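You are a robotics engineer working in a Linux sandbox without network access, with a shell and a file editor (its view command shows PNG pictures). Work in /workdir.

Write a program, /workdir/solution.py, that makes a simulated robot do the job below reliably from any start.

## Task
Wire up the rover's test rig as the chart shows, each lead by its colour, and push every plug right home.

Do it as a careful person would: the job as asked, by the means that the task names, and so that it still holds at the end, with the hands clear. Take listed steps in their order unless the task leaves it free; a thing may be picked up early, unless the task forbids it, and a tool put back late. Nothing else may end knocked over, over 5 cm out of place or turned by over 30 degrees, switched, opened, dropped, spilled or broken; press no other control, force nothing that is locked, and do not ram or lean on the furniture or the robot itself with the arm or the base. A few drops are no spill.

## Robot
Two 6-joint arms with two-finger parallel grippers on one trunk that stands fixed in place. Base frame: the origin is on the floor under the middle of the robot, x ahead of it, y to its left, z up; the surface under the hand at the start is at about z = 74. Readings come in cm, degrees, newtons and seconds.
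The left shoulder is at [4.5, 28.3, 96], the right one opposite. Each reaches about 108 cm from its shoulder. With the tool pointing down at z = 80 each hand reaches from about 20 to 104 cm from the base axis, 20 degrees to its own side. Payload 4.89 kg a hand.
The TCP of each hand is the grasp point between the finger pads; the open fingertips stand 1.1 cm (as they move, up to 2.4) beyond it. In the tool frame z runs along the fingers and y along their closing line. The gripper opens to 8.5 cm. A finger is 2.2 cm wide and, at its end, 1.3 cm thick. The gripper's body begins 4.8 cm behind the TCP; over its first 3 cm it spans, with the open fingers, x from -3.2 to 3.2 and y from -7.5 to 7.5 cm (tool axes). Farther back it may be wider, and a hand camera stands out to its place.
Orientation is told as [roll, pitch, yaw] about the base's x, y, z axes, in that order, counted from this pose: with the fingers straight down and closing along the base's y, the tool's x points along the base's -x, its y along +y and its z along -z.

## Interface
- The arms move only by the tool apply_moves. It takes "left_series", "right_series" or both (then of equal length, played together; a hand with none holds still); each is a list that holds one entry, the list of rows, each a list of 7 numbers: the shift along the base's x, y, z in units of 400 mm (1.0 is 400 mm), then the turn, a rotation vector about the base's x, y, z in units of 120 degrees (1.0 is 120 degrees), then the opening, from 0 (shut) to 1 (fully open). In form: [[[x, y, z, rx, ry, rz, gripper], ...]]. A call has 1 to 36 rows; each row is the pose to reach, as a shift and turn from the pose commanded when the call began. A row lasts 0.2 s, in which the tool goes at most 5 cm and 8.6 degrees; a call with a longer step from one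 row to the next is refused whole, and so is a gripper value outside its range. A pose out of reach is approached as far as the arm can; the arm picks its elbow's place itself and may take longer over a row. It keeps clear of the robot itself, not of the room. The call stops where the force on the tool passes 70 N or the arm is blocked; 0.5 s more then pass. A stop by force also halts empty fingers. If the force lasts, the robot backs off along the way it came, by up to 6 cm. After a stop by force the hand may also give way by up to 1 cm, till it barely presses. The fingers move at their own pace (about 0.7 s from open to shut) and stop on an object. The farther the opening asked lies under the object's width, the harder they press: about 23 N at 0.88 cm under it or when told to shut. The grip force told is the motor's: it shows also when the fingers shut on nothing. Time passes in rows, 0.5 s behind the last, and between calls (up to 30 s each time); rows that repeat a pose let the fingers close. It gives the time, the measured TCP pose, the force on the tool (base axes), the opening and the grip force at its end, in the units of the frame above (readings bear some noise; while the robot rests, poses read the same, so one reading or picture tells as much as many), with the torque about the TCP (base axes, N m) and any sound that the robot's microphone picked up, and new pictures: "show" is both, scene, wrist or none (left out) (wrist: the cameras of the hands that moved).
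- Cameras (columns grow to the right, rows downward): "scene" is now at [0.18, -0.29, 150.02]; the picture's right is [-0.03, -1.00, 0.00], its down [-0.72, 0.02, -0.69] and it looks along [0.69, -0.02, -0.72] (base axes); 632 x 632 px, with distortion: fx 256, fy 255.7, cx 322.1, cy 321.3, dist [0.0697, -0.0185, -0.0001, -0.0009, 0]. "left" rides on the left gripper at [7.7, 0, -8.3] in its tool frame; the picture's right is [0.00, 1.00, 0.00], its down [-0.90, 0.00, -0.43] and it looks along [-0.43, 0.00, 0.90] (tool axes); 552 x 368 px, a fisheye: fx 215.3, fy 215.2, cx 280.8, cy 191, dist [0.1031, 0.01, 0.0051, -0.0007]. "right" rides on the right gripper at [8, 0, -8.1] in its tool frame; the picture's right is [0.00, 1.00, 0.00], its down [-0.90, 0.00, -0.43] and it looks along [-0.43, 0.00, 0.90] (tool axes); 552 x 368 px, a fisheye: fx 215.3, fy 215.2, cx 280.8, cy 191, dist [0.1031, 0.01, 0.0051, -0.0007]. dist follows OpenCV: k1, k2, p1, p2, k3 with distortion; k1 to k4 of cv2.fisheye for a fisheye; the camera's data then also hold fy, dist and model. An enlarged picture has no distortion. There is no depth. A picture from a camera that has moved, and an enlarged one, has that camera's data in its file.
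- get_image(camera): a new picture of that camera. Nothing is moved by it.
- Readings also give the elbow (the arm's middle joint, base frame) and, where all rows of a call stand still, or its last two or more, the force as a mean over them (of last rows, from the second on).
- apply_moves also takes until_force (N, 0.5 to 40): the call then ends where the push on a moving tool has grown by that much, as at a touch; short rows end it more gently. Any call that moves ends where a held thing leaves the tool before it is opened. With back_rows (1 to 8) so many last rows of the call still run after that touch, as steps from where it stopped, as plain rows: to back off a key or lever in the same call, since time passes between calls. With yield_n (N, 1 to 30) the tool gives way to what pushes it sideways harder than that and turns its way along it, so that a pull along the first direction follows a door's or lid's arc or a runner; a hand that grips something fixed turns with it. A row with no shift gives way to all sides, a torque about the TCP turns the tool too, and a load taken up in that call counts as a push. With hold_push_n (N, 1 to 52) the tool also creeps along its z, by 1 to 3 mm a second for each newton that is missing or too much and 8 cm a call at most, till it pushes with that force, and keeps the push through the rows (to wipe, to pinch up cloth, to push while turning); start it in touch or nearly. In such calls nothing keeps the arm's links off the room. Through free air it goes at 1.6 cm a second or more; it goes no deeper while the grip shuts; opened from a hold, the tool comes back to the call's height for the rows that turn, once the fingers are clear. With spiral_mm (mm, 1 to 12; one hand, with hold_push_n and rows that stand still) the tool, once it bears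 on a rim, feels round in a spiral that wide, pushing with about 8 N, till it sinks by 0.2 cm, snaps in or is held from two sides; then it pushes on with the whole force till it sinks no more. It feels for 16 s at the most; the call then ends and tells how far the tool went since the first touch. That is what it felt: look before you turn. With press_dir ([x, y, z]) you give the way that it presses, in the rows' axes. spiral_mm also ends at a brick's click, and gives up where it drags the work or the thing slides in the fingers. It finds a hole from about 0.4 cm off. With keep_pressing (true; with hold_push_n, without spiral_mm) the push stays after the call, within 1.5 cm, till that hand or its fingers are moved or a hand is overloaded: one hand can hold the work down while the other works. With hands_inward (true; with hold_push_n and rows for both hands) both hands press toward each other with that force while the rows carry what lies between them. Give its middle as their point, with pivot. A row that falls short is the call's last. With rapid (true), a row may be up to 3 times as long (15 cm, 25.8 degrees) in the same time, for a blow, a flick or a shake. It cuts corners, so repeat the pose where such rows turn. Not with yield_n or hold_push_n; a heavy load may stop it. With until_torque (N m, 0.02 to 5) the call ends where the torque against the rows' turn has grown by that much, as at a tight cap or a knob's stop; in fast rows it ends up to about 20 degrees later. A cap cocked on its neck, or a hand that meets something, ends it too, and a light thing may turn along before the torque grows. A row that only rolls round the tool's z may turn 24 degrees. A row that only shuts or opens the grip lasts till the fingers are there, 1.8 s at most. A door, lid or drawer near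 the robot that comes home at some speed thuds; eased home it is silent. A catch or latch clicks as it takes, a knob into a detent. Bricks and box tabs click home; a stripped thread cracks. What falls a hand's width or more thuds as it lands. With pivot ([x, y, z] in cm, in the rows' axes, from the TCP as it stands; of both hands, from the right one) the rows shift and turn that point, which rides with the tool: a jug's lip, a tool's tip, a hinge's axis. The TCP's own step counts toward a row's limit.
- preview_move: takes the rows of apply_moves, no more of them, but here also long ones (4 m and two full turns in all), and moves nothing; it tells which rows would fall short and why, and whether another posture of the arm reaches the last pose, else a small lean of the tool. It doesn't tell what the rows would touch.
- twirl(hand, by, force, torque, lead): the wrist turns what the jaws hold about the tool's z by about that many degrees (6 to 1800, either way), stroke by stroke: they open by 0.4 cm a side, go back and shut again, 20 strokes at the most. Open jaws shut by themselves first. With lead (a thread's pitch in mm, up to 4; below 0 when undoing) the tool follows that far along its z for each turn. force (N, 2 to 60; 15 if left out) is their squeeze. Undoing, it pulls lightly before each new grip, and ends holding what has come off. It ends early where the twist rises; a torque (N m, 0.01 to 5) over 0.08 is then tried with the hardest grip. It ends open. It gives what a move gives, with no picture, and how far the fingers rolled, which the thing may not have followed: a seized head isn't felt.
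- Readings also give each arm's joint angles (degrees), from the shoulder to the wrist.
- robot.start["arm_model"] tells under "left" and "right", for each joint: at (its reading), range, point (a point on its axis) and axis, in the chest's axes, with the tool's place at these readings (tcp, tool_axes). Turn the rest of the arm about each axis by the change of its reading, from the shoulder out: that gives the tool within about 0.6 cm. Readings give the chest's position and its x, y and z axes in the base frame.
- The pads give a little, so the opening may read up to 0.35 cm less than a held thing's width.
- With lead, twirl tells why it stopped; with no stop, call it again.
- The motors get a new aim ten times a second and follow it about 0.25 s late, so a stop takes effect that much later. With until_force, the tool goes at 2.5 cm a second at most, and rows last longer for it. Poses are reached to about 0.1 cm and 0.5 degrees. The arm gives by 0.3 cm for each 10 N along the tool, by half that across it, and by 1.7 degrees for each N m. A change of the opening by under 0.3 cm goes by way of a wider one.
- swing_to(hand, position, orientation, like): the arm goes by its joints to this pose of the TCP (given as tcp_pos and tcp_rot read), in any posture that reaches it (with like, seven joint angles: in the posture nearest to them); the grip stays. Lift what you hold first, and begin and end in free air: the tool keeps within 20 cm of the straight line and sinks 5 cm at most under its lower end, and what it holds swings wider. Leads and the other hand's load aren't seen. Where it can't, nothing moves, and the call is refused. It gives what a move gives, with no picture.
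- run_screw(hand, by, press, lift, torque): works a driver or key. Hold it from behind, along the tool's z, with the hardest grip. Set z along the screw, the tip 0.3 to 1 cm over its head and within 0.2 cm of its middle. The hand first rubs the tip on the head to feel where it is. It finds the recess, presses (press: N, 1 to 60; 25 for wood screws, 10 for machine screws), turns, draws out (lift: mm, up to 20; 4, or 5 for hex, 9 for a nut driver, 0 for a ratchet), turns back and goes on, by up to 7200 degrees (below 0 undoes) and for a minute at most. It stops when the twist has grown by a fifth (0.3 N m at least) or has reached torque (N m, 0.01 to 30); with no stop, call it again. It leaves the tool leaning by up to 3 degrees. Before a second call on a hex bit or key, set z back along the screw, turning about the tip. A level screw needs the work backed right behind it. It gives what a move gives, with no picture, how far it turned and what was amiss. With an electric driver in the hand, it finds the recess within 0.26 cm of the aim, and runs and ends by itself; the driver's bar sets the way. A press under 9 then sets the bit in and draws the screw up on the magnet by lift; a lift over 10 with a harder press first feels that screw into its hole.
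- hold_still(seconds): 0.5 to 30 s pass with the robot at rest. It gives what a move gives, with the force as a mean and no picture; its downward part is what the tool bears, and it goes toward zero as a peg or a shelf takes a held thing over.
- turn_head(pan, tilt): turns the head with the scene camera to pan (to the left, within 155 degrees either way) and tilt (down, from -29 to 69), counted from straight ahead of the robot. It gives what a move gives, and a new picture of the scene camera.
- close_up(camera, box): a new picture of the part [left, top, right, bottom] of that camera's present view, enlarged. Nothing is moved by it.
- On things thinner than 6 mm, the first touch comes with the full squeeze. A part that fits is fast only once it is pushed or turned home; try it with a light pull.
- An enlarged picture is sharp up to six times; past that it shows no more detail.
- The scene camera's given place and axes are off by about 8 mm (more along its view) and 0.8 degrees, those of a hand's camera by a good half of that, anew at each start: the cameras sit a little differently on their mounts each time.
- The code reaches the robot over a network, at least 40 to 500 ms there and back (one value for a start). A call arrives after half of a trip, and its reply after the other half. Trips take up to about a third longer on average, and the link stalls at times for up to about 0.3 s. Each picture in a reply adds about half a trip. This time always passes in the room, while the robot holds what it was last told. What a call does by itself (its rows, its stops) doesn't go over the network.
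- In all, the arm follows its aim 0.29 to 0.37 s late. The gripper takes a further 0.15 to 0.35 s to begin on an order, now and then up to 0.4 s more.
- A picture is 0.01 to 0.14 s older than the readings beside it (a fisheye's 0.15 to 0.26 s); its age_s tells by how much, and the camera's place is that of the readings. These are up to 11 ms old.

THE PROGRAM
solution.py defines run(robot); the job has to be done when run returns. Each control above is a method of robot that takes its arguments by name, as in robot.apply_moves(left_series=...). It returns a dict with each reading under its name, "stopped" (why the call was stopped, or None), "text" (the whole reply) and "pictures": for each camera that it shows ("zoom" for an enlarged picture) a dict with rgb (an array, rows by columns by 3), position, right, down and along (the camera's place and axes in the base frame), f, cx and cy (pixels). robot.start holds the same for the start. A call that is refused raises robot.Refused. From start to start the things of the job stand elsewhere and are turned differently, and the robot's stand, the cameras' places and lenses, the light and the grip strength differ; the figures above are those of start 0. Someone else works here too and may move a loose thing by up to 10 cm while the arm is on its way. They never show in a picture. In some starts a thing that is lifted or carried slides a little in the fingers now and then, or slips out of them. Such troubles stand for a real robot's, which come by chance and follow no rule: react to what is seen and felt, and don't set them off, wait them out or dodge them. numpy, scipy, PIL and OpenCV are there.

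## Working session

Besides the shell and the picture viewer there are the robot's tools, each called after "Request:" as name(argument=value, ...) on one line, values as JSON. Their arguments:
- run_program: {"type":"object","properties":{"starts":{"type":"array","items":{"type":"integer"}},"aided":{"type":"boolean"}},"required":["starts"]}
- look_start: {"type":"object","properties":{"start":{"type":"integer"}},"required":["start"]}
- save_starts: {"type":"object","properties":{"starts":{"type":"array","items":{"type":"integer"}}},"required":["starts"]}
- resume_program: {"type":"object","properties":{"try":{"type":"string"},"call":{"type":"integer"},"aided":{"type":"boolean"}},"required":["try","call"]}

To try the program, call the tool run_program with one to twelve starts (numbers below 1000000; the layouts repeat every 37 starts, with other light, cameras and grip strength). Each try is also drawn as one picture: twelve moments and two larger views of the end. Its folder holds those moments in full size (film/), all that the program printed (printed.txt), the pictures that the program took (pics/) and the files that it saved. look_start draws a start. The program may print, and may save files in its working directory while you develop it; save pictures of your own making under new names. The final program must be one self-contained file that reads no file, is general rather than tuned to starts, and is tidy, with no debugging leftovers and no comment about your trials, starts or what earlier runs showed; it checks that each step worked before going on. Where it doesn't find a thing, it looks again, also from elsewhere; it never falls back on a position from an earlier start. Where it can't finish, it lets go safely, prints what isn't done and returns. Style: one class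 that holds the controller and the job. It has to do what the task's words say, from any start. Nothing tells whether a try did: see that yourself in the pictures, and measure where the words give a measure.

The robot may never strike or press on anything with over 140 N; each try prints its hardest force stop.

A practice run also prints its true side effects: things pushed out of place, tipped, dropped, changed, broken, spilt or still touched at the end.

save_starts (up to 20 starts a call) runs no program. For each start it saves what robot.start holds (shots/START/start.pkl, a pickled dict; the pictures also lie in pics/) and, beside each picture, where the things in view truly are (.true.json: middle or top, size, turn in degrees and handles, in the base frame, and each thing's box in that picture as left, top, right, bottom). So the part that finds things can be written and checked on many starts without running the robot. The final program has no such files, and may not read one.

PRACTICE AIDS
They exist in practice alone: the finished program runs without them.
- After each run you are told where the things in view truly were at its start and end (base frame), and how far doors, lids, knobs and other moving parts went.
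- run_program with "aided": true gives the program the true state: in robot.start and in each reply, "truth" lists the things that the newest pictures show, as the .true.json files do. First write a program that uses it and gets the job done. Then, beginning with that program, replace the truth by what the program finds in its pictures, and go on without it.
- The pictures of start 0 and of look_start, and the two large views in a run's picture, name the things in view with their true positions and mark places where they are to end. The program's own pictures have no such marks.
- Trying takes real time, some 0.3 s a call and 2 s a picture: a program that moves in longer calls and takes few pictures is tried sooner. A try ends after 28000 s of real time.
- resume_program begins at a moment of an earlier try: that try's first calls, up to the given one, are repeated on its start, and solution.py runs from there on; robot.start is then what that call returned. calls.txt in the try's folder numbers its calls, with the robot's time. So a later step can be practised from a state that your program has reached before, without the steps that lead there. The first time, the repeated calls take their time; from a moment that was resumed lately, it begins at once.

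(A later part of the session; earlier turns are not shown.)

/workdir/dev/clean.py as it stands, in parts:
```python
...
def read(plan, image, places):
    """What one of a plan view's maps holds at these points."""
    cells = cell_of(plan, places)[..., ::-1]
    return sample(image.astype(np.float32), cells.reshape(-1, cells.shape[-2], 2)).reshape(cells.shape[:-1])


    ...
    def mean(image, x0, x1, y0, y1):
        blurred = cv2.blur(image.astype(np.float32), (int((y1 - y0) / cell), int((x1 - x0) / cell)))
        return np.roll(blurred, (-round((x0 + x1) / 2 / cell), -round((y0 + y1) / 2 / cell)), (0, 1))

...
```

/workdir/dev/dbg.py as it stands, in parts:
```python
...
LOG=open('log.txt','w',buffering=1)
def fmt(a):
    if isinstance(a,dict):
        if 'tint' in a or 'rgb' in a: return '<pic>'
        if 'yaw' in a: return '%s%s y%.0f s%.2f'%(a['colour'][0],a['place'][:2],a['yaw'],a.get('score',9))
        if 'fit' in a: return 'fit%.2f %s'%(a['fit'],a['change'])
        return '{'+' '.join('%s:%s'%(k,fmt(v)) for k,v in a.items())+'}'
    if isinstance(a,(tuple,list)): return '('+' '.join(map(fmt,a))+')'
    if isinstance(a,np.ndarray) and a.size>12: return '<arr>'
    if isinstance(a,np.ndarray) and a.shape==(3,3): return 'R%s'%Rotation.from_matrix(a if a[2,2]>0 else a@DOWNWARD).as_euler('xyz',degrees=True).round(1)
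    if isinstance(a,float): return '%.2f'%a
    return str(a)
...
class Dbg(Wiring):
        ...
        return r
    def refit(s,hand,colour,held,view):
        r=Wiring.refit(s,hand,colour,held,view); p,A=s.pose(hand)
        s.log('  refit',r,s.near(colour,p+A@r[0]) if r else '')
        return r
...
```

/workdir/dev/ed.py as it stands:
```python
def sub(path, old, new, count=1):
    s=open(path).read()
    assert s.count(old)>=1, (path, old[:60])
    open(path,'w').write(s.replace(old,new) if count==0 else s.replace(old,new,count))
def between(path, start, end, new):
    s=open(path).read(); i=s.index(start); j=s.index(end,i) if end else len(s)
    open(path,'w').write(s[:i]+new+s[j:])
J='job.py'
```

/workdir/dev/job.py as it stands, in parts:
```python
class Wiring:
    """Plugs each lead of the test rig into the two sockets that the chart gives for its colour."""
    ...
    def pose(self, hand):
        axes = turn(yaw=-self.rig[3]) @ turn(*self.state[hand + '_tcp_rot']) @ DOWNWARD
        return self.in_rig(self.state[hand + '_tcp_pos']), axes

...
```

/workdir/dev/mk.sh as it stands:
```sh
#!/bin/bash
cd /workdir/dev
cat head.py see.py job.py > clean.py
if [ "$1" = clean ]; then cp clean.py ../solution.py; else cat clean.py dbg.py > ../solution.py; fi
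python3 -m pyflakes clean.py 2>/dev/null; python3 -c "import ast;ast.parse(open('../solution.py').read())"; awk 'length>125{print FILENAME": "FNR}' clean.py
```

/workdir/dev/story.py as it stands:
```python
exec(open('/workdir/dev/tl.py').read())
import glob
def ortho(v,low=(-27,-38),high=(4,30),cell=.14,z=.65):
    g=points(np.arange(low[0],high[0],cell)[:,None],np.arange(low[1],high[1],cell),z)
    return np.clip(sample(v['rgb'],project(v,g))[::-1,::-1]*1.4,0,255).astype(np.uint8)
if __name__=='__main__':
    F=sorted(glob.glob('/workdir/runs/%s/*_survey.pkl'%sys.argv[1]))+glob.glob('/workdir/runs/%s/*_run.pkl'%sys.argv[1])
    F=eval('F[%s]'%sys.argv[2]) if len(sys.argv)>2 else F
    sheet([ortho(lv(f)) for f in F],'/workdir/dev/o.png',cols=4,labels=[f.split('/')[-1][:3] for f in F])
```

View /workdir/dev/o.png

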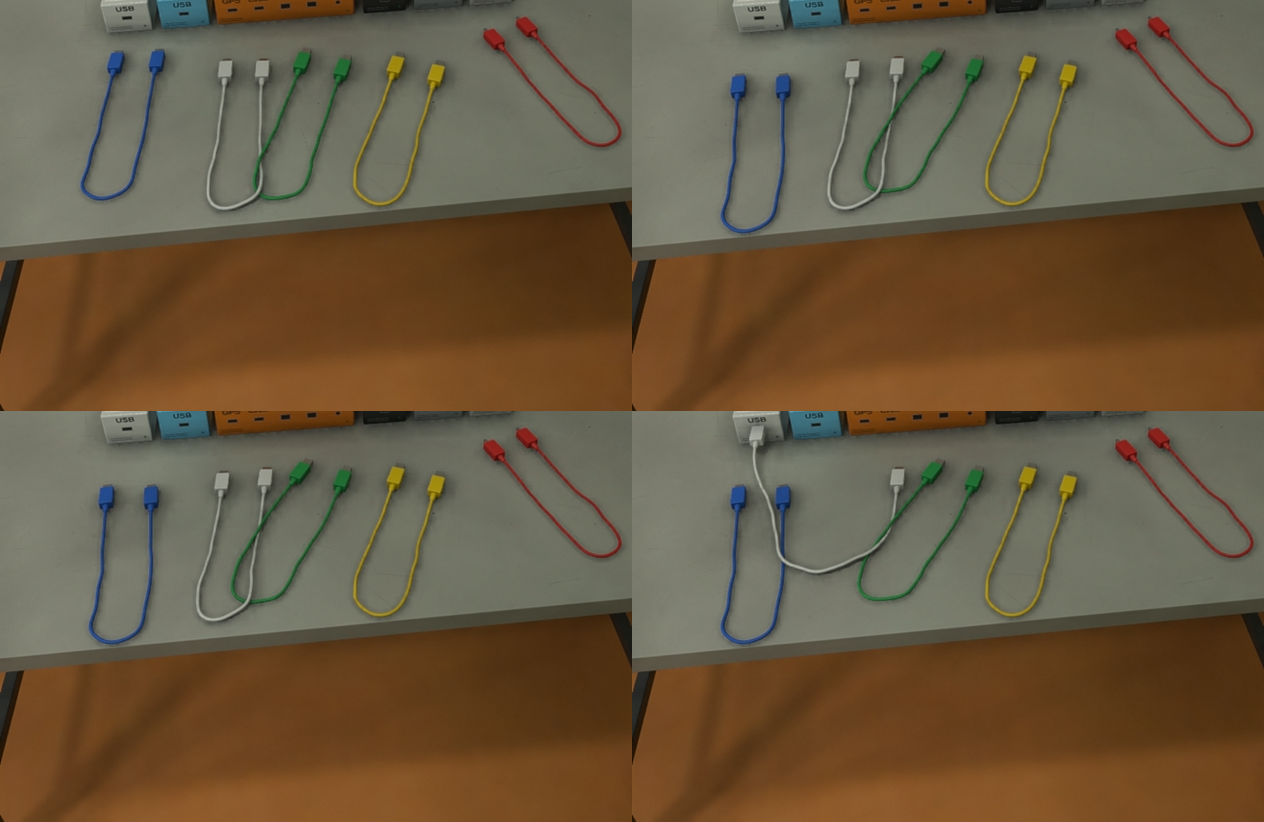

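```bash
cd /workdir/dev; python3 - <<'E'
exec(open('ed.py').read())
sub('dbg.py',"    def refit(s,hand,colour,held,view):","""    track=None
    def move(s,hand,*a,**k):
        r=Wiring.move(s,hand,*a,**k)
        if s.track is not None: s.track.append(s.pose(hand))
        return r
    def settle(s,hand,place,axes):
        s.track=[s.pose(hand)]; r=Wiring.settle(s,hand,place,axes)
        print('SET',sys._getframe(1).f_code.co_name,hand,*[np.r_[p-place,Rotation.from_matrix(A@axes.T).as_rotvec(degrees=True)].round(2).tolist() for p,A in s.track],file=SET); s.track=None
        return r
    def refit(s,hand,colour,held,view):""")
sub('dbg.py',"def fmt(a):","SET=open('settle.txt','w',buffering=1)\ndef fmt(a):")
E
./mk.sh; cat moves.py | head -30
```

```text
exec(open('/workdir/dev/tl.py').read())
import glob,re,pickle
D=[]
for d in sorted(sum([glob.glob('/workdir/runs/%s*'%r) for r in sys.argv[1:]],[])):
    F=sorted(glob.glob(d+'/*_survey.pkl'))+glob.glob(d+'/*_run.pkl')
    V=[pk(f) for f in F]
    for a,b,fa,fb in zip(V,V[1:],F,F[1:]):
        new=b['seated']-a['seated']
        if len(new)!=1 or len(a['plugs'])!=10 or len(b['plugs'])!=10: continue
        s=new.pop(); c=LEAD[s]; first=not (a['seated']&set(CHART[c]))
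        A=[p for p in a['plugs'] if p['colour']==c]; B=[p for p in b['plugs'] if p['colour']==c]
        k=int(np.argmin([np.linalg.norm(p['place']-mouth(s)) for p in B]))
        foreign=[(p['colour'][0],(q['place']-p['place'])[:2].round(1)) for p,q in zip(a['plugs'],b['plugs']) if p['colour']!=c and np.linalg.norm(q['place']-p['place'])>1]
        D.append(dict(s=s,first=first,a=A[k],pa=A[1-k],pb=B[1-k],fa=fa,fb=fb))
        if first: print(d[-7:],'%-11s'%s,'from',A[k]['place'][:2].round(1),'y%4.0f'%A[k]['yaw'],'by',(B[k]['place']-A[k]['place'])[:2].round(1),'partner rel',(A[1-k]['place']-A[k]['place'])[:2].round(1),'moved',(B[1-k]['place']-A[1-k]['place'])[:2].round(1),'%4.0f'%(B[1-k]['yaw']-A[1-k]['yaw']),*['%s%s'%f for f in foreign])
        elif foreign: print(d[-7:],s,'second',*['%s%s'%f for f in foreign])
pickle.dump(D,open('/workdir/dev/moves.pkl','wb'))
```

Request:
run_program(starts=[3330,3333,3339,3342,3349,3350,3352,3356,3357,3358,3360,3361], aided=true)

```text
start 3330: the program ran to its end; ended at 1006 s after 425 calls; force stops 0; side effects: none; picture: runs/039_start3330/film.png
truly, at the start (base frame, cm): white lead middle [64.0, 4.8, 74.3]; white plug middle [75.2, 10.8, 74.6], turned -75.0 degrees; white plug middle [76.7, 5.4, 74.6], turned -75.0 degrees; blue lead middle [58.8, 17.7, 74.3]; blue plug middle [70.7, 22.2, 74.6], turned -82.0 degrees; blue plug middle [71.5, 16.7, 74.6], turned -82.0 degrees; yellow lead middle [62.9, -18.1, 74.3]; yellow plug middle [74.4, -12.3, 74.6], turned -76.0 degrees; yellow plug middle [75.8, -17.7, 74.6], turned -76.0 degrees; green lead middle [63.9, -4.9, 74.3]; green plug middle [75.9, -0.1, 74.6], turned -80.0 degrees; green plug middle [76.9, -5.6, 74.6], turned -80.0 degrees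; red lead middle [64.9, -31.2, 74.3]; red plug middle [75.5, -24.0, 74.6], turned -68.0 degrees; red plug middle [77.5, -29.2, 74.6], turned -68.0 degrees
truly, at the end (base frame, cm): white lead middle [71.2, 14.7, 75.3]; white plug middle [82.9, 24.0, 76.8], turned -90.0 degrees; white plug middle [82.9, 9.1, 76.8], turned -90.0 degrees; blue lead middle [70.8, 11.7, 75.4]; blue plug middle [82.9, 16.0, 76.8], turned -90.0 degrees; blue plug middle [82.9, 5.3, 76.8], turned -90.0 degrees; yellow lead middle [71.2, -6.8, 75.3]; yellow plug middle [83.1, 1.5, 76.8], turned -90.0 degrees; yellow plug middle [83.2, -13.0, 76.8], turned -90.0 degrees; green lead middle [71.5, -10.3, 75.4]; green plug middle [83.1, -2.2, 76.8], turned -90.0 degrees; green plug middle [83.2, -20.9, 76.8], turned -90.0 degrees; red lead middle [71.9, -17.4, 75.4]; red plug middle [83.0, -6.1, 76.8], turned -90.0 degrees; red plug middle [83.0, -29.0, 76.8], turned -90.0 degrees
stress False throw False
All ten plugs are home.
t=1005 []

start 3333: the program ran to its end; ended at 1054 s after 413 calls; force stops 0; side effects: none; picture: runs/039_start3333/film.png
truly, at the start (base frame, cm): white lead middle [59.9, 9.5, 74.4]; white plug middle [72.3, 7.1, 74.6], turned -111.0 degrees; white plug middle [70.3, 1.9, 74.6], turned -113.0 degrees; blue lead middle [59.4, 17.3, 74.4]; blue plug middle [72.0, 19.6, 74.6], turned -91.0 degrees; blue plug middle [71.6, 14.3, 74.6], turned -95.0 degrees; yellow lead middle [55.3, -21.8, 74.3]; yellow plug middle [66.5, -15.0, 74.6], turned -75.0 degrees; yellow plug middle [68.0, -20.7, 74.7], turned -70.0 degrees; green lead middle [57.3, -3.2, 74.3]; green plug middle [70.2, -2.9, 74.6], turned -101.0 degrees; green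 plug middle [69.1, -8.4, 74.6], turned -101.0 degrees; red lead middle [60.5, -26.6, 74.4]; red plug middle [72.2, -31.9, 74.6], turned -121.0 degrees; red plug middle [68.7, -36.2, 74.6], turned -126.0 degrees
truly, at the end (base frame, cm): white lead middle [69.4, 6.9, 75.7]; white plug middle [77.9, 19.0, 76.8], turned -90.0 degrees; white plug middle [77.9, 4.1, 76.8], turned -90.0 degrees; blue lead middle [66.6, 6.9, 75.4]; blue plug middle [77.9, 11.0, 76.8], turned -90.0 degrees; blue plug middle [77.9, 0.3, 76.8], turned -90.0 degrees; yellow lead middle [66.8, -11.4, 75.4]; yellow plug middle [78.1, -3.5, 76.8], turned -90.0 degrees; yellow plug middle [78.2, -18.0, 76.8], turned -90.0 degrees; green lead middle [66.5, -15.3, 75.2]; green plug middle [78.1, -7.3, 76.8], turned -90.0 degrees; green plug middle [78.2, -26.0, 76.8], turned -90.0 degrees; red lead middle [67.0, -21.2, 75.8]; red plug middle [78.0, -11.1, 76.8], turned -90.0 degrees; red plug middle [78.0, -34.0, 76.8], turned -90.0 degrees
stress False throw False
All ten plugs are home.
t=1054 []

start 3339: the program ran to its end; ended at 894 s after 433 calls; force stops 0; side effects: none; picture: runs/039_start3339/film.png
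truly, at the start (base frame, cm): white lead middle [61.4, 18.9, 74.4]; white plug middle [73.9, 15.0, 74.6], turned -118.0 degrees; white plug middle [70.4, 10.4, 74.6], turned -117.0 degrees; blue lead middle [57.4, 23.4, 74.3]; blue plug middle [69.8, 26.8, 74.6], turned -87.0 degrees; blue plug middle [69.9, 21.8, 74.7], turned -85.0 degrees; yellow lead middle [66.7, -8.3, 74.3]; yellow plug middle [79.0, -4.4, 74.6], turned -85.0 degrees; yellow plug middle [79.5, -10.0, 74.6], turned -85.0 degrees; green lead middle [66.0, 4.2, 74.3]; green plug middle [78.2, 9.5, 74.6], turned -89.0 degrees; green plug middle [78.3, 3.9, 74.6], turned -89.0 degrees; red lead middle [57.2, -24.8, 74.3]; red plug middle [69.0, -19.8, 74.6], turned -80.0 degrees; red plug middle [70.0, -25.3, 74.6], turned -80.0 degrees
truly, at the end (base frame, cm): white lead middle [71.2, 19.7, 75.2]; white plug middle [82.9, 29.0, 76.7], turned -90.0 degrees; white plug middle [82.9, 14.1, 76.8], turned -90.0 degrees; blue lead middle [70.8, 16.7, 75.5]; blue plug middle [82.9, 21.0, 76.8], turned -90.0 degrees; blue plug middle [82.9, 10.3, 76.8], turned -90.0 degrees; yellow lead middle [71.2, -2.1, 75.3]; yellow plug middle [83.1, 6.5, 76.7], turned -90.0 degrees; yellow plug middle [83.1, -8.0, 76.8], turned -90.0 degrees; green lead middle [71.4, -5.9, 75.3]; green plug middle [83.1, 2.7, 76.8], turned -90.0 degrees; green plug middle [83.1, -16.0, 76.8], turned -90.0 degrees; red lead middle [71.9, -12.5, 75.4]; red plug middle [83.0, -1.1, 76.8], turned -90.0 degrees; red plug middle [83.0, -24.0, 76.8], turned -90.0 degrees
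stress False throw False
All ten plugs are home.
t=894 ['CAM']

start 3342: the program ran to its end; ended at 918 s after 428 calls; force stops 0; side effects: none; picture: runs/039_start3342/film.png
truly, at the start (base frame, cm): white lead middle [57.0, -2.4, 74.3]; white plug middle [66.4, 6.5, 74.6], turned -59.0 degrees; white plug middle [68.8, 1.4, 74.6], turned -61.0 degrees; blue lead middle [54.5, 19.6, 74.3]; blue plug middle [67.2, 20.1, 74.6], turned -100.0 degrees; blue plug middle [66.2, 14.6, 74.6], turned -100.0 degrees; yellow lead middle [56.8, -23.6, 74.4]; yellow plug middle [67.1, -15.8, 74.6], turned -68.0 degrees; yellow plug middle [69.3, -20.8, 74.6], turned -70.0 degrees; green lead middle [60.1, -9.5, 74.4]; green plug middle [72.0, -4.0, 74.6], turned -73.0 degrees; green plug middle [72.8, -9.5, 74.6], turned -80.0 degrees; red lead middle [56.3, -27.5, 74.5]; red plug middle [69.1, -28.4, 74.6], turned -106.0 degrees; red plug middle [67.3, -33.8, 74.6], turned -102.0 degrees
truly, at the end (base frame, cm): white lead middle [66.2, 9.7, 75.3]; white plug middle [77.9, 19.0, 76.8], turned -90.0 degrees; white plug middle [77.9, 4.1, 76.8], turned -90.0 degrees; blue lead middle [65.8, 6.7, 75.4]; blue plug middle [77.9, 11.0, 76.8], turned -90.0 degrees; blue plug middle [77.9, 0.3, 76.8], turned -90.0 degrees; yellow lead middle [67.9, -15.4, 75.5]; yellow plug middle [78.1, -3.5, 76.8], turned -90.0 degrees; yellow plug middle [78.1, -18.0, 76.8], turned -90.0 degrees; green lead middle [66.5, -15.6, 75.4]; green plug middle [78.1, -7.3, 76.8], turned -90.0 degrees; green plug middle [78.1, -26.0, 76.8], turned -90.0 degrees; red lead middle [67.3, -20.8, 75.6]; red plug middle [78.0, -11.1, 76.8], turned -90.0 degrees;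 red plug middle [77.9, -34.0, 76.7], turned -90.0 degrees
stress False throw False
All ten plugs are home.
t=918 []

start 3349: the program ran to its end; ended at 1052 s after 459 calls; force stops 0; side effects: none; picture: runs/039_start3349/film.png
truly, at the start (base frame, cm): white lead middle [61.6, 7.8, 74.3]; white plug middle [74.1, 7.9, 74.6], turned -95.0 degrees; white plug middle [73.3, 2.4, 74.6], turned -107.0 degrees; blue lead middle [61.6, 18.2, 74.3]; blue plug middle [73.4, 23.4, 74.6], turned -76.0 degrees; blue plug middle [74.2, 17.7, 74.6], turned -79.0 degrees; yellow lead middle [54.7, -16.9, 74.3]; yellow plug middle [67.6, -17.0, 74.6], turned -103.0 degrees; yellow plug middle [66.3, -22.5, 74.6], turned -103.0 degrees; green lead middle [62.7, -13.1, 74.3]; green plug middle [72.6, -11.2, 74.6], turned -58.0 degrees; green plug middle [75.6, -16.0, 74.6], turned -58.0 degrees; red lead middle [50.8, -35.1, 74.3]; red plug middle [61.2, -27.6, 74.6], turned -67.0 degrees; red plug middle [63.4, -32.7, 74.6], turned -67.0 degrees
truly, at the end (base frame, cm): white lead middle [66.2, 9.8, 75.3]; white plug middle [77.9, 19.0, 76.8], turned -90.0 degrees; white plug middle [77.9, 4.1, 76.8], turned -90.0 degrees; blue lead middle [65.8, 6.7, 75.4]; blue plug middle [77.9, 11.0, 76.8], turned -90.0 degrees; blue plug middle [77.9, 0.4, 76.8], turned -90.0 degrees; yellow lead middle [66.0, -11.0, 75.3]; yellow plug middle [78.1, -3.4, 76.8], turned -90.0 degrees; yellow plug middle [78.2, -18.0, 76.8], turned -90.0 degrees; green lead middle [67.5, -13.4, 75.3]; green plug middle [78.1, -7.2, 76.8], turned -90.0 degrees; green plug middle [78.2, -26.0, 76.8], turned -90.0 degrees; red lead middle [66.9, -22.4, 75.4]; red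 plug middle [78.0, -11.1, 76.8], turned -90.0 degrees; red plug middle [78.0, -34.0, 76.8], turned -90.0 degrees
stress False throw False
All ten plugs are home.
t=1051 []

start 3350: the program ran to its end; ended at 1275 s after 511 calls; force stops 0; side effects: none; picture: runs/039_start3350/film.png
truly, at the start (base frame, cm): white lead middle [56.4, 17.3, 74.3]; white plug middle [68.9, 19.3, 74.6], turned -94.0 degrees; white plug middle [68.6, 13.7, 74.6], turned -94.0 degrees; blue lead middle [59.9, 29.7, 74.3]; blue plug middle [72.5, 31.3, 74.6], turned -95.0 degrees; blue plug middle [72.0, 25.7, 74.6], turned -95.0 degrees; yellow lead middle [59.7, -14.8, 74.4]; yellow plug middle [68.6, -5.5, 74.6], turned -59.0 degrees; yellow plug middle [71.7, -10.2, 74.6], turned -56.0 degrees; green lead middle [55.0, 3.0, 74.3]; green plug middle [67.6, 6.0, 74.6], turned -89.0 degrees; green plug middle [67.7, 0.4, 74.6], turned -89.0 degrees; red lead middle [52.5, -16.1, 74.4]; red plug middle [65.6, -16.7, 74.6], turned -100.0 degrees; red plug middle [63.6, -21.7, 74.7], turned -103.0 degrees
truly, at the end (base frame, cm): white lead middle [66.2, 19.8, 75.3]; white plug middle [77.9, 29.0, 76.8], turned -90.0 degrees; white plug middle [78.0, 14.1, 76.8], turned -90.0 degrees; blue lead middle [65.8, 16.7, 75.4]; blue plug middle [77.9, 21.0, 76.8], turned -90.0 degrees; blue plug middle [77.9, 10.3, 76.8], turned -90.0 degrees; yellow lead middle [66.2, -2.5, 75.4]; yellow plug middle [78.1, 6.5, 76.8], turned -90.0 degrees; yellow plug middle [78.1, -8.0, 76.8], turned -90.0 degrees; green lead middle [66.4, -5.5, 75.5]; green plug middle [78.1, 2.7, 76.8], turned -90.0 degrees; green plug middle [78.1, -16.0, 76.8], turned -90.0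 degrees; red lead middle [67.0, -12.8, 75.3]; red plug middle [78.0, -1.1, 76.8], turned -90.0 degrees; red plug middle [78.0, -24.0, 76.8], turned -90.0 degrees
stress False throw False
All ten plugs are home.
t=1274 ['RADIO unit', 'POWER', 'POWER', 'POWER']

start 3352: the program ran to its end; ended at 997 s after 484 calls; force stops 0; side effects: none; picture: runs/039_start3352/film.png
truly, at the start (base frame, cm): white lead middle [60.4, 20.6, 75.9]; white plug middle [72.5, 20.5, 74.9], turned -148.0 degrees; white plug middle [72.3, 16.4, 74.9], turned -7.0 degrees; blue lead middle [57.2, 30.3, 74.3]; blue plug middle [69.7, 32.8, 74.6], turned -91.0 degrees; blue plug middle [69.6, 27.2, 74.6], turned -91.0 degrees; yellow lead middle [62.0, -1.4, 74.3]; yellow plug middle [73.8, -6.7, 74.6], turned -127.0 degrees; yellow plug middle [70.5, -11.2, 74.6], turned -127.0 degrees; green lead middle [61.5, 12.4, 74.3]; green plug middle [74.1, 8.8, 74.6], turned -114.0 degrees; green plug middle [71.1, 4.1, 74.6], turned -118.0 degrees; red lead middle [62.8, -29.5, 74.3]; red plug middle [74.0, -23.5, 74.6], turned -75.0 degrees; red plug middle [75.5, -28.9, 74.6], turned -75.0 degrees
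truly, at the end (base frame, cm): white lead middle [66.0, 21.0, 75.3]; white plug middle [77.9, 29.0, 76.8], turned -90.0 degrees; white plug middle [77.9, 14.1, 76.8], turned -90.0 degrees; blue lead middle [65.7, 15.9, 75.4]; blue plug middle [77.9, 21.0, 76.8], turned -90.0 degrees; blue plug middle [77.9, 10.3, 76.8], turned -90.0 degrees; yellow lead middle [66.1, -1.7, 75.3]; yellow plug middle [78.1, 6.5, 76.8], turned -90.0 degrees; yellow plug middle [78.1, -8.0, 76.8], turned -90.0 degrees; green lead middle [66.5, -5.2, 75.4]; green plug middle [78.1, 2.7, 76.8], turned -90.0 degrees; green plug middle [78.1, -16.0, 76.8], turned -90.0 degrees; red lead middle [66.8, -12.5, 75.4]; red plug middle [78.0, -1.1, 76.8], turned -90.0 degrees; red plug middle [78.0, -24.0, 76.8], turned -90.0 degrees
stress False throw False
All ten plugs are home.
t=997 ['GPS unit']

start 3356: the program ran to its end; ended at 1045 s after 489 calls; force stops 0; side effects: none; picture: runs/039_start3356/film.png
truly, at the start (base frame, cm): white lead middle [57.9, 6.3, 74.3]; white plug middle [67.0, 15.2, 74.6], turned -58.0 degrees; white plug middle [70.0, 10.5, 74.7], turned -59.0 degrees; blue lead middle [61.2, 30.9, 74.3]; blue plug middle [73.4, 27.2, 74.6], turned -120.0 degrees; blue plug middle [70.7, 22.4, 74.6], turned -120.0 degrees; yellow lead middle [56.3, -9.3, 74.3]; yellow plug middle [68.6, -5.6, 74.6], turned -86.0 degrees; yellow plug middle [69.1, -11.2, 74.6], turned -86.0 degrees; green lead middle [58.3, 6.9, 74.5]; green plug middle [72.0, 4.5, 74.6], turned -102.0 degrees; green plug middle [67.3, -1.0, 74.7], turned -111.0 degrees; red lead middle [59.0, -26.4, 74.3]; red plug middle [70.3, -20.4, 74.6], turned -75.0 degrees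; red plug middle [71.8, -25.8, 74.6], turned -75.0 degrees
truly, at the end (base frame, cm): white lead middle [66.1, 20.0, 75.3]; white plug middle [77.9, 29.0, 76.8], turned -90.0 degrees; white plug middle [77.9, 14.1, 76.8], turned -90.0 degrees; blue lead middle [65.8, 17.0, 75.4]; blue plug middle [77.9, 21.0, 76.8], turned -90.0 degrees; blue plug middle [77.9, 10.3, 76.8], turned -90.0 degrees; yellow lead middle [66.1, -1.8, 75.3]; yellow plug middle [78.1, 6.5, 76.8], turned -90.0 degrees; yellow plug middle [78.1, -8.0, 76.8], turned -90.0 degrees; green lead middle [66.5, -5.3, 75.4]; green plug middle [78.1, 2.7, 76.8], turned -90.0 degrees; green plug middle [78.2, -16.0, 76.8], turned -90.0 degrees; red lead middle [66.8, -12.5, 75.4]; red plug middle [78.0, -1.1, 76.8], turned -90.0 degrees; red plug middle [78.0, -24.0, 76.8], turned -90.0 degrees
stress False throw False
All ten plugs are home.
t=1045 ['DRIVE', 'RADIO unit']

start 3357: the program ran to its end; ended at 1047 s after 464 calls; force stops 0; side effects: none; picture: runs/039_start3357/film.png
truly, at the start (base frame, cm): white lead middle [56.2, 4.1, 74.4]; white plug middle [68.6, 1.3, 74.6], turned -118.0 degrees; white plug middle [66.1, -4.0, 74.7], turned -114.0 degrees; blue lead middle [61.5, 3.4, 74.4]; blue plug middle [70.9, 11.8, 74.6], turned -64.0 degrees; blue plug middle [73.9, 6.9, 74.6], turned -60.0 degrees; yellow lead middle [55.8, -25.3, 74.3]; yellow plug middle [68.2, -21.6, 74.6], turned -86.0 degrees; yellow plug middle [68.6, -27.2, 74.6], turned -86.0 degrees; green lead middle [59.1, -10.5, 74.3]; green plug middle [72.0, -10.3, 74.6], turned -101.0 degrees; green plug middle [70.9, -15.8, 74.6], turned -101.0 degrees; red lead middle [50.2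, -32.7, 74.2]; red plug middle [63.0, -33.1, 74.6], turned -104.0 degrees; red plug middle [61.6, -38.5, 74.6], turned -104.0 degrees
truly, at the end (base frame, cm): white lead middle [66.3, 4.6, 75.3]; white plug middle [77.9, 14.0, 76.8], turned -90.0 degrees; white plug middle [78.0, -0.8, 76.8], turned -90.0 degrees; blue lead middle [65.8, 1.6, 75.3]; blue plug middle [77.9, 6.0, 76.8], turned -90.0 degrees; blue plug middle [77.9, -4.6, 76.8], turned -90.0 degrees; yellow lead middle [66.2, -16.7, 75.3]; yellow plug middle [78.1, -8.5, 76.8], turned -90.0 degrees; yellow plug middle [78.2, -22.9, 76.8], turned -90.0 degrees; green lead middle [66.5, -20.4, 75.4]; green plug middle [78.2, -12.2, 76.8], turned -90.0 degrees; green plug middle [78.2, -31.0, 76.8], turned -90.0 degrees; red lead middle [66.9, -27.4, 75.5]; red plug middle [78.0, -16.1, 76.8], turned -90.0 degrees; red plug middle [78.0, -39.0, 76.8], turned -90.0 degrees
stress False throw False
All ten plugs are home.
t=1046 ['RADIO unit']

start 3358: the program ran to its end; ended at 878 s after 442 calls; force stops 0; side effects: none; picture: runs/039_start3358/film.png
truly, at the start (base frame, cm): white lead middle [62.2, 27.0, 74.3]; white plug middle [74.3, 22.9, 74.6], turned -122.0 degrees; white plug middle [71.3, 18.2, 74.6], turned -126.0 degrees; blue lead middle [57.1, 38.0, 74.3]; blue plug middle [70.0, 36.8, 74.6], turned -102.0 degrees; blue plug middle [68.5, 34.8, 74.6], turned -92.0 degrees; yellow lead middle [53.8, -6.7, 74.4]; yellow plug middle [66.9, -3.4, 74.6], turned -85.0 degrees; yellow plug middle [65.6, -6.3, 74.7], turned -73.0 degrees; green lead middle [60.5, 4.4, 74.3]; green plug middle [71.8, 10.8, 74.6], turned -73.0 degrees; green plug middle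 [73.4, 5.4, 74.6], turned -73.0 degrees; red lead middle [55.0, -11.6, 74.4]; red plug middle [67.3, -15.8, 74.6], turned -117.0 degrees; red plug middle [64.3, -19.6, 74.6], turned -118.0 degrees
truly, at the end (base frame, cm): white lead middle [66.0, 26.4, 75.2]; white plug middle [77.9, 34.0, 76.8], turned -90.0 degrees; white plug middle [77.9, 19.1, 76.8], turned -90.0 degrees; blue lead middle [65.7, 20.3, 75.4]; blue plug middle [77.9, 26.0, 76.8], turned -90.0 degrees; blue plug middle [77.9, 15.3, 76.8], turned -90.0 degrees; yellow lead middle [66.8, 3.4, 75.4]; yellow plug middle [78.1, 11.5, 76.8], turned -90.0 degrees; yellow plug middle [78.1, -3.0, 76.8], turned -90.0 degrees; green lead middle [66.5, -0.6, 75.3]; green plug middle [78.1, 7.7, 76.8], turned -90.0 degrees; green plug middle [78.1, -11.0, 76.8], turned -90.0 degrees; red lead middle [67.0, -6.3, 75.8]; red plug middle [78.0, 3.9, 76.8], turned -90.0 degrees; red plug middle [78.0, -19.0, 76.8], turned -90.0 degrees
stress False throw False
All ten plugs are home.
t=878 []

start 3360: the program ran to its end; ended at 983 s after 426 calls; force stops 0; side effects: none; picture: runs/039_start3360/film.png
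truly, at the start (base frame, cm): white lead middle [64.9, 3.5, 74.3]; white plug middle [77.5, 2.6, 74.6], turned -109.0 degrees; white plug middle [75.7, -2.7, 74.6], turned -109.0 degrees; blue lead middle [54.8, 4.3, 74.2]; blue plug middle [65.9, 10.6, 74.6], turned -73.0 degrees; blue plug middle [67.5, 5.2, 74.6], turned -73.0 degrees; yellow lead middle [65.8, -16.6, 74.4]; yellow plug middle [77.3, -22.1, 74.6], turned -122.0 degrees; yellow plug middle [74.2, -26.5, 74.6], turned -130.0 degrees; green lead middle [63.9, -11.1, 74.4]; green plug middle [77.0, -11.5, 74.6], turned -96.0 degrees; green plug middle [75.6, -15.5, 74.7], turned -96.0 degrees; red lead middle [57.8, -35.0, 74.3]; red plug middle [70.4, -33.0, 74.6], turned -94.0 degrees; red plug middle [70.0, -38.6, 74.6], turned -94.0 degrees
truly, at the end (base frame, cm): white lead middle [71.3, 4.8, 75.3]; white plug middle [83.0, 14.0, 76.8], turned -90.0 degrees; white plug middle [82.9, -0.9, 76.8], turned -90.0 degrees; blue lead middle [70.7, 1.2, 75.4]; blue plug middle [82.9, 6.0, 76.8], turned -90.0 degrees; blue plug middle [82.9, -4.7, 76.8], turned -90.0 degrees; yellow lead middle [71.0, -15.3, 75.3]; yellow plug middle [83.1, -8.5, 76.8], turned -90.0 degrees; yellow plug middle [83.1, -23.0, 76.8], turned -90.0 degrees; green lead middle [71.3, -21.7, 75.4]; green plug middle [83.1, -12.3, 76.8], turned -90.0 degrees; green plug middle [83.1, -31.0, 76.8], turned -90.0 degrees; red lead middle [71.8, -27.4, 75.5]; red plug middle [83.0, -16.1, 76.8], turned -90.0 degrees; red plug middle [83.0, -39.0, 76.8], turned -90.0 degrees
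stress False throw False
All ten plugs are home.
t=982 []

start 3361: the program ran to its end; ended at 1555 s after 634 calls; force stops 0; side effects: none; picture: runs/039_start3361/film.png
truly, at the start (base frame, cm): white lead middle [66.7, 8.2, 74.4]; white plug middle [79.3, 10.0, 74.6], turned -93.0 degrees; white plug middle [78.8, 5.0, 74.6], turned -94.0 degrees; blue lead middle [70.1, 23.0, 74.3]; blue plug middle [82.7, 25.0, 74.6], turned -93.0 degrees; blue plug middle [82.3, 19.4, 74.6], turned -93.0 degrees; yellow lead middle [65.1, -10.6, 74.3]; yellow plug middle [77.8, -13.0, 74.6], turned -113.0 degrees; yellow plug middle [75.6, -18.1, 74.6], turned -113.0 degrees; green lead middle [67.2, 1.2, 74.4]; green plug middle [80.0, -0.4, 74.6], turned -109.0 degrees; green plug middle [78.1, -5.8, 74.6], turned -111.0 degrees; red lead middle [70.8, -34.4, 74.3]; red plug middle [81.5, -27.5, 74.6], turned -70.0 degrees; red plug middle [83.4, -32.7, 74.6], turned -70.0 degrees
truly, at the end (base frame, cm): white lead middle [76.2, 15.2, 75.3]; white plug middle [87.9, 24.0, 76.8], turned -90.0 degrees; white plug middle [87.9, 9.1, 76.8], turned -90.0 degrees; blue lead middle [75.8, 12.1, 75.5]; blue plug middle [87.9, 16.0, 76.8], turned -90.0 degrees; blue plug middle [87.9, 5.3, 76.8], turned -90.0 degrees; yellow lead middle [76.0, -5.6, 75.3]; yellow plug middle [88.1, 1.5, 76.8], turned -90.0 degrees; yellow plug middle [88.1, -13.0, 76.8], turned -90.0 degrees; green lead middle [77.4, -8.8, 75.3]; green plug middle [88.1, -2.3, 76.8], turned -90.0 degrees; green plug middle [88.1, -21.0, 76.8], turned -90.0 degrees; red lead middle [76.8, -17.5, 75.4]; red plug middle [88.0, -6.1, 76.8], turned -90.0 degrees; red plug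 middle [88.0, -29.0, 76.8], turned -90.0 degrees
stress False throw False
All ten plugs are home.
t=1554 ['DRIVE', 'DRIVE', 'DRIVE', 'DRIVE', 'DRIVE', 'DRIVE', 'DRIVE', 'DRIVE', 'DRIVE', 'DRIVE']
```

```bash
cd /workdir/dev; python3 acts.py 039_start3361 | cut -c1-260; python3 story.py 039_start3361 2:22; cat > t53.py <<'E'
import glob,re,numpy as np
np.set_printoptions(precision=2,suppress=True,linewidth=200)
R=[]
for f in sorted(glob.glob('/workdir/runs/039*/settle.txt')):
    for l in open(f):
        if l.split()[1]=='insert': R.append(np.array(eval('['+l[l.index('['):].replace('] [','],[')+']')))
for k in range(4):
    A=np.array([r[min(k,len(r)-1)] for r in R]); print(k,len(A),'rms',np.sqrt((A**2).mean(0)),'pct',np.percentile(np.linalg.norm(A[:,:3],axis=1),[50,90,99,100]))
for r in R[1:40:8]: print(r)
E
python3 t53.py; grep -l spiral ../runs/03[6-9]*/log.txt | wc -l
```

```text
1 DRAW_BACK CAMERA unit hov{} grip [-0.12 0. 0. ] -3.69 2.02 TOW pT0.25 tow=None
4 DRAW_BACK CAM hov{} grip [-0.12 -0. 0. ] -3.40 2.50 TOW pT0.23 tow=None
7 (GPS unit) w[-9.88 8.5 ] y-6 s0.76 {risk:0.00 room:1.34} hov{} grip [-0.12 -0. 0. ] -2.67 1.40 pT1.81 <F8.50 STOP> HOME
11 (GPS) w[-9.38 2.38] y-24 s0.76 {risk:0.00 room:-0.15} hov{green:[0. 1.59]} hem grip [-0.5 0.2 0. ] -20.81 -0.23 way along -2.00 PLOUGH=T pT1.81 <F6.80 STOP> HOME
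18 (DRIVER unit) g[-11.25 -7. ] y-42 s0.78 {risk:0.30 room:2.61} hov{} grip [-0.12 0. 0. ] -44.32 2.49 pT1.80 <F6.00 STOP> HOME
22 (DRIVE) g[-1.38 -3.62] y-87 s0.56 {risk:0.00 room:-2.90} hov{} hem grip [-0.9 -0.2 0. ] -69.00 -2.65 way along None TOW pT0.24 tow=None
26 (DRIVE) g[-5.88 5.88] y-12 s0.70 {risk:0.00 room:0.39} hov{white:[0. 4.91]} grip [-0.9 0. 0. ] -12.00 0.37 way [ 0. -0.25 0. ] brush=T pF2.59
29 (DRIVE) g[-6. 7.38] y-3 s0.61 {risk:0.00 room:0.57} hov{white:[2.04 0. ]} grip [-0.5 0. 0. ] 0.00 0.30 way [ 0. -1.5 0. ] brush=T pT0.00
32 (DRIVE) g[-5.5 9.25] y9 s0.57 {risk:0.00 room:0.11} hov{white:[1.51 0.05]} grip [-0.9 0. 0. ] -1.00 0.09 TOW pT0.30 tow=None
35 (DRIVE) g[-8.5 6.12] y3 s0.82 {risk:0.00 room:2.38} hov{white:[0. 4.36]} grip [-0.12 0. 0. ] 3.00 2.78 way [ 0.25 -0.25 0. ] brush=T pF2.57
38 (DRIVE) g[-8.5 7.12] y6 s0.81 {risk:0.00 room:2.32} hov{white:[0. 4.28]} grip [-0.12 0. 0. ] 6.00 2.79 way [ 0. -0.5 0. ] brush=T pF2.59
41 (DRIVE) g[-8.75 7.75] y9 s0.83 {risk:0.00 room:2.46} hov{white:[0. 3.73]} grip [-0.12 0. 0. ] 8.77 2.71 TOW pT0.30 tow=None
44 (DRIVE) g[-10.75 3.75] y-9 s0.80 {risk:0.00 room:3.85} hov{white:[0. 2.16]} grip [-0.12 -0. 0. ] -9.00 4.19 way [0. 0. 0.] brush=F
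46 (DRIVE) g[-10.88 3.88] y-9 s0.80 {risk:0.00 room:4.00} hov{white:[0. 2.22]} grip [-0.12 -0. 0. ] -9.00 4.28 way [0. 0. 0.] brush=F
48 (DRIVE) g[-10.75 4.12] y-9 s0.81 {risk:0.00 room:3.91} hov{white:[0. 2.31]} grip [-0.12 0. 0. ] -9.00 4.18 TOW pT0.32 tow=None
51 (DRIVE) g[-17. 6.62] y48 s0.80 {risk:0.00 room:7.42} hov{white:[0. 1.61]} grip [-0.12 0. 0. ] 48.11 7.41 way [-0.25 -0.5 0. ] brush=T pT1.79 HOME
56 (RADIO) y[-11.5 -14.38] y-21 s0.79 {risk:0.19 room:2.21} hov{} grip [-0.12 -0. 0. ] -23.80 2.00 pT1.81 HOME
60 (RADIO unit) y[-13.5 -19.75] y-42 s0.77 {risk:0.00 room:6.83} hov{green:[0. 0.22]} grip [-0.12 0. 0. ] -42.71 6.96 pT1.81 <F8.60 STOP> HOME
64 (CAM) b[-11. 16.5] y-3 s0.84 {risk:0.53 room:3.88} hov{} grip [-0.12 0. 0. ] -5.38 3.89 pT1.80 HOME
68 (CAMERA unit) b[-9.75 24.75] y33 s0.84 {risk:0.00 room:1.77} hov{} grip [-0.12 -0. 0. ] 35.91 1.76 pT1.83 <F8.30 STOP> HOME
72 (POWER) r[-7.75 -29. ] y18 s0.82 {risk:0.19 room:2.00} hov{} grip [-0.12 0. 0. ] 20.45 2.18 pT1.79 HOME
76 (12 V unit) r[-5.38 -33.75] y-39 s0.79 {risk:0.00 room:1.46} hov{} grip [-0.12 0. 0. ] -41.17 1.52 pT1.82 <F6.90 STOP> HOME
80 pT1.79 pT1.79 pT1.81 <F30 pop> HOME pT1.81 pT1.80 pT1.77 pT1.82 pT1.81 pT1.81 pT1.79
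0 244 rms [0.06 0.06 0.06 0.2  0.19 0.2 ] pct [0.08 0.15 0.21 0.24]
1 244 rms [0.04 0.04 0.04 0.18 0.17 0.2 ] pct [0.07 0.11 0.15 0.17]
2 244 rms [0.04 0.05 0.04 0.18 0.19 0.2 ] pct [0.07 0.11 0.16 0.18]
3 244 rms [0.04 0.04 0.04 0.21 0.2  0.2 ] pct [0.07 0.11 0.16 0.17]
[[-0.12  0.01 -0.06  0.2  -0.   -0.09]
 [ 0.09 -0.01 -0.07 -0.3   0.1  -0.08]
 [-0.02 -0.03  0.03  0.2  -0.   -0.09]
 [-0.02 -0.03  0.03  0.2  -0.   -0.09]]
[[-0.1  -0.08 -0.02 -0.3   0.1  -0.28]
 [ 0.03  0.   -0.03  0.2   0.    0.21]
 [ 0.03  0.   -0.03  0.2   0.    0.21]
 [ 0.03  0.   -0.04  0.2  -0.   -0.29]]
[[-0.09 -0.02 -0.12  0.2  -0.   -0.09]
 [-0.03  0.05  0.06 -0.3   0.   -0.09]
 [-0.04 -0.05  0.08 -0.3   0.   -0.09]
 [ 0.07  0.04 -0.06  0.2  -0.   -0.09]]
[[-0.07  0.08 -0.02  0.    0.   -0.29]
 [-0.02 -0.05 -0.04 -0.   -0.    0.21]
 [ 0.01  0.07 -0.04  0.    0.   -0.29]
 [-0.02 -0.03  0.07 -0.   -0.    0.21]]
[[-0.05 -0.01  0.03 -0.   -0.3  -0.09]
 [ 0.01 -0.04  0.03  0.1   0.2   0.41]
 [ 0.06  0.04 -0.07  0.1   0.2  -0.09]
 [-0.08 -0.02  0.05 -0.   -0.3  -0.09]]
7
```

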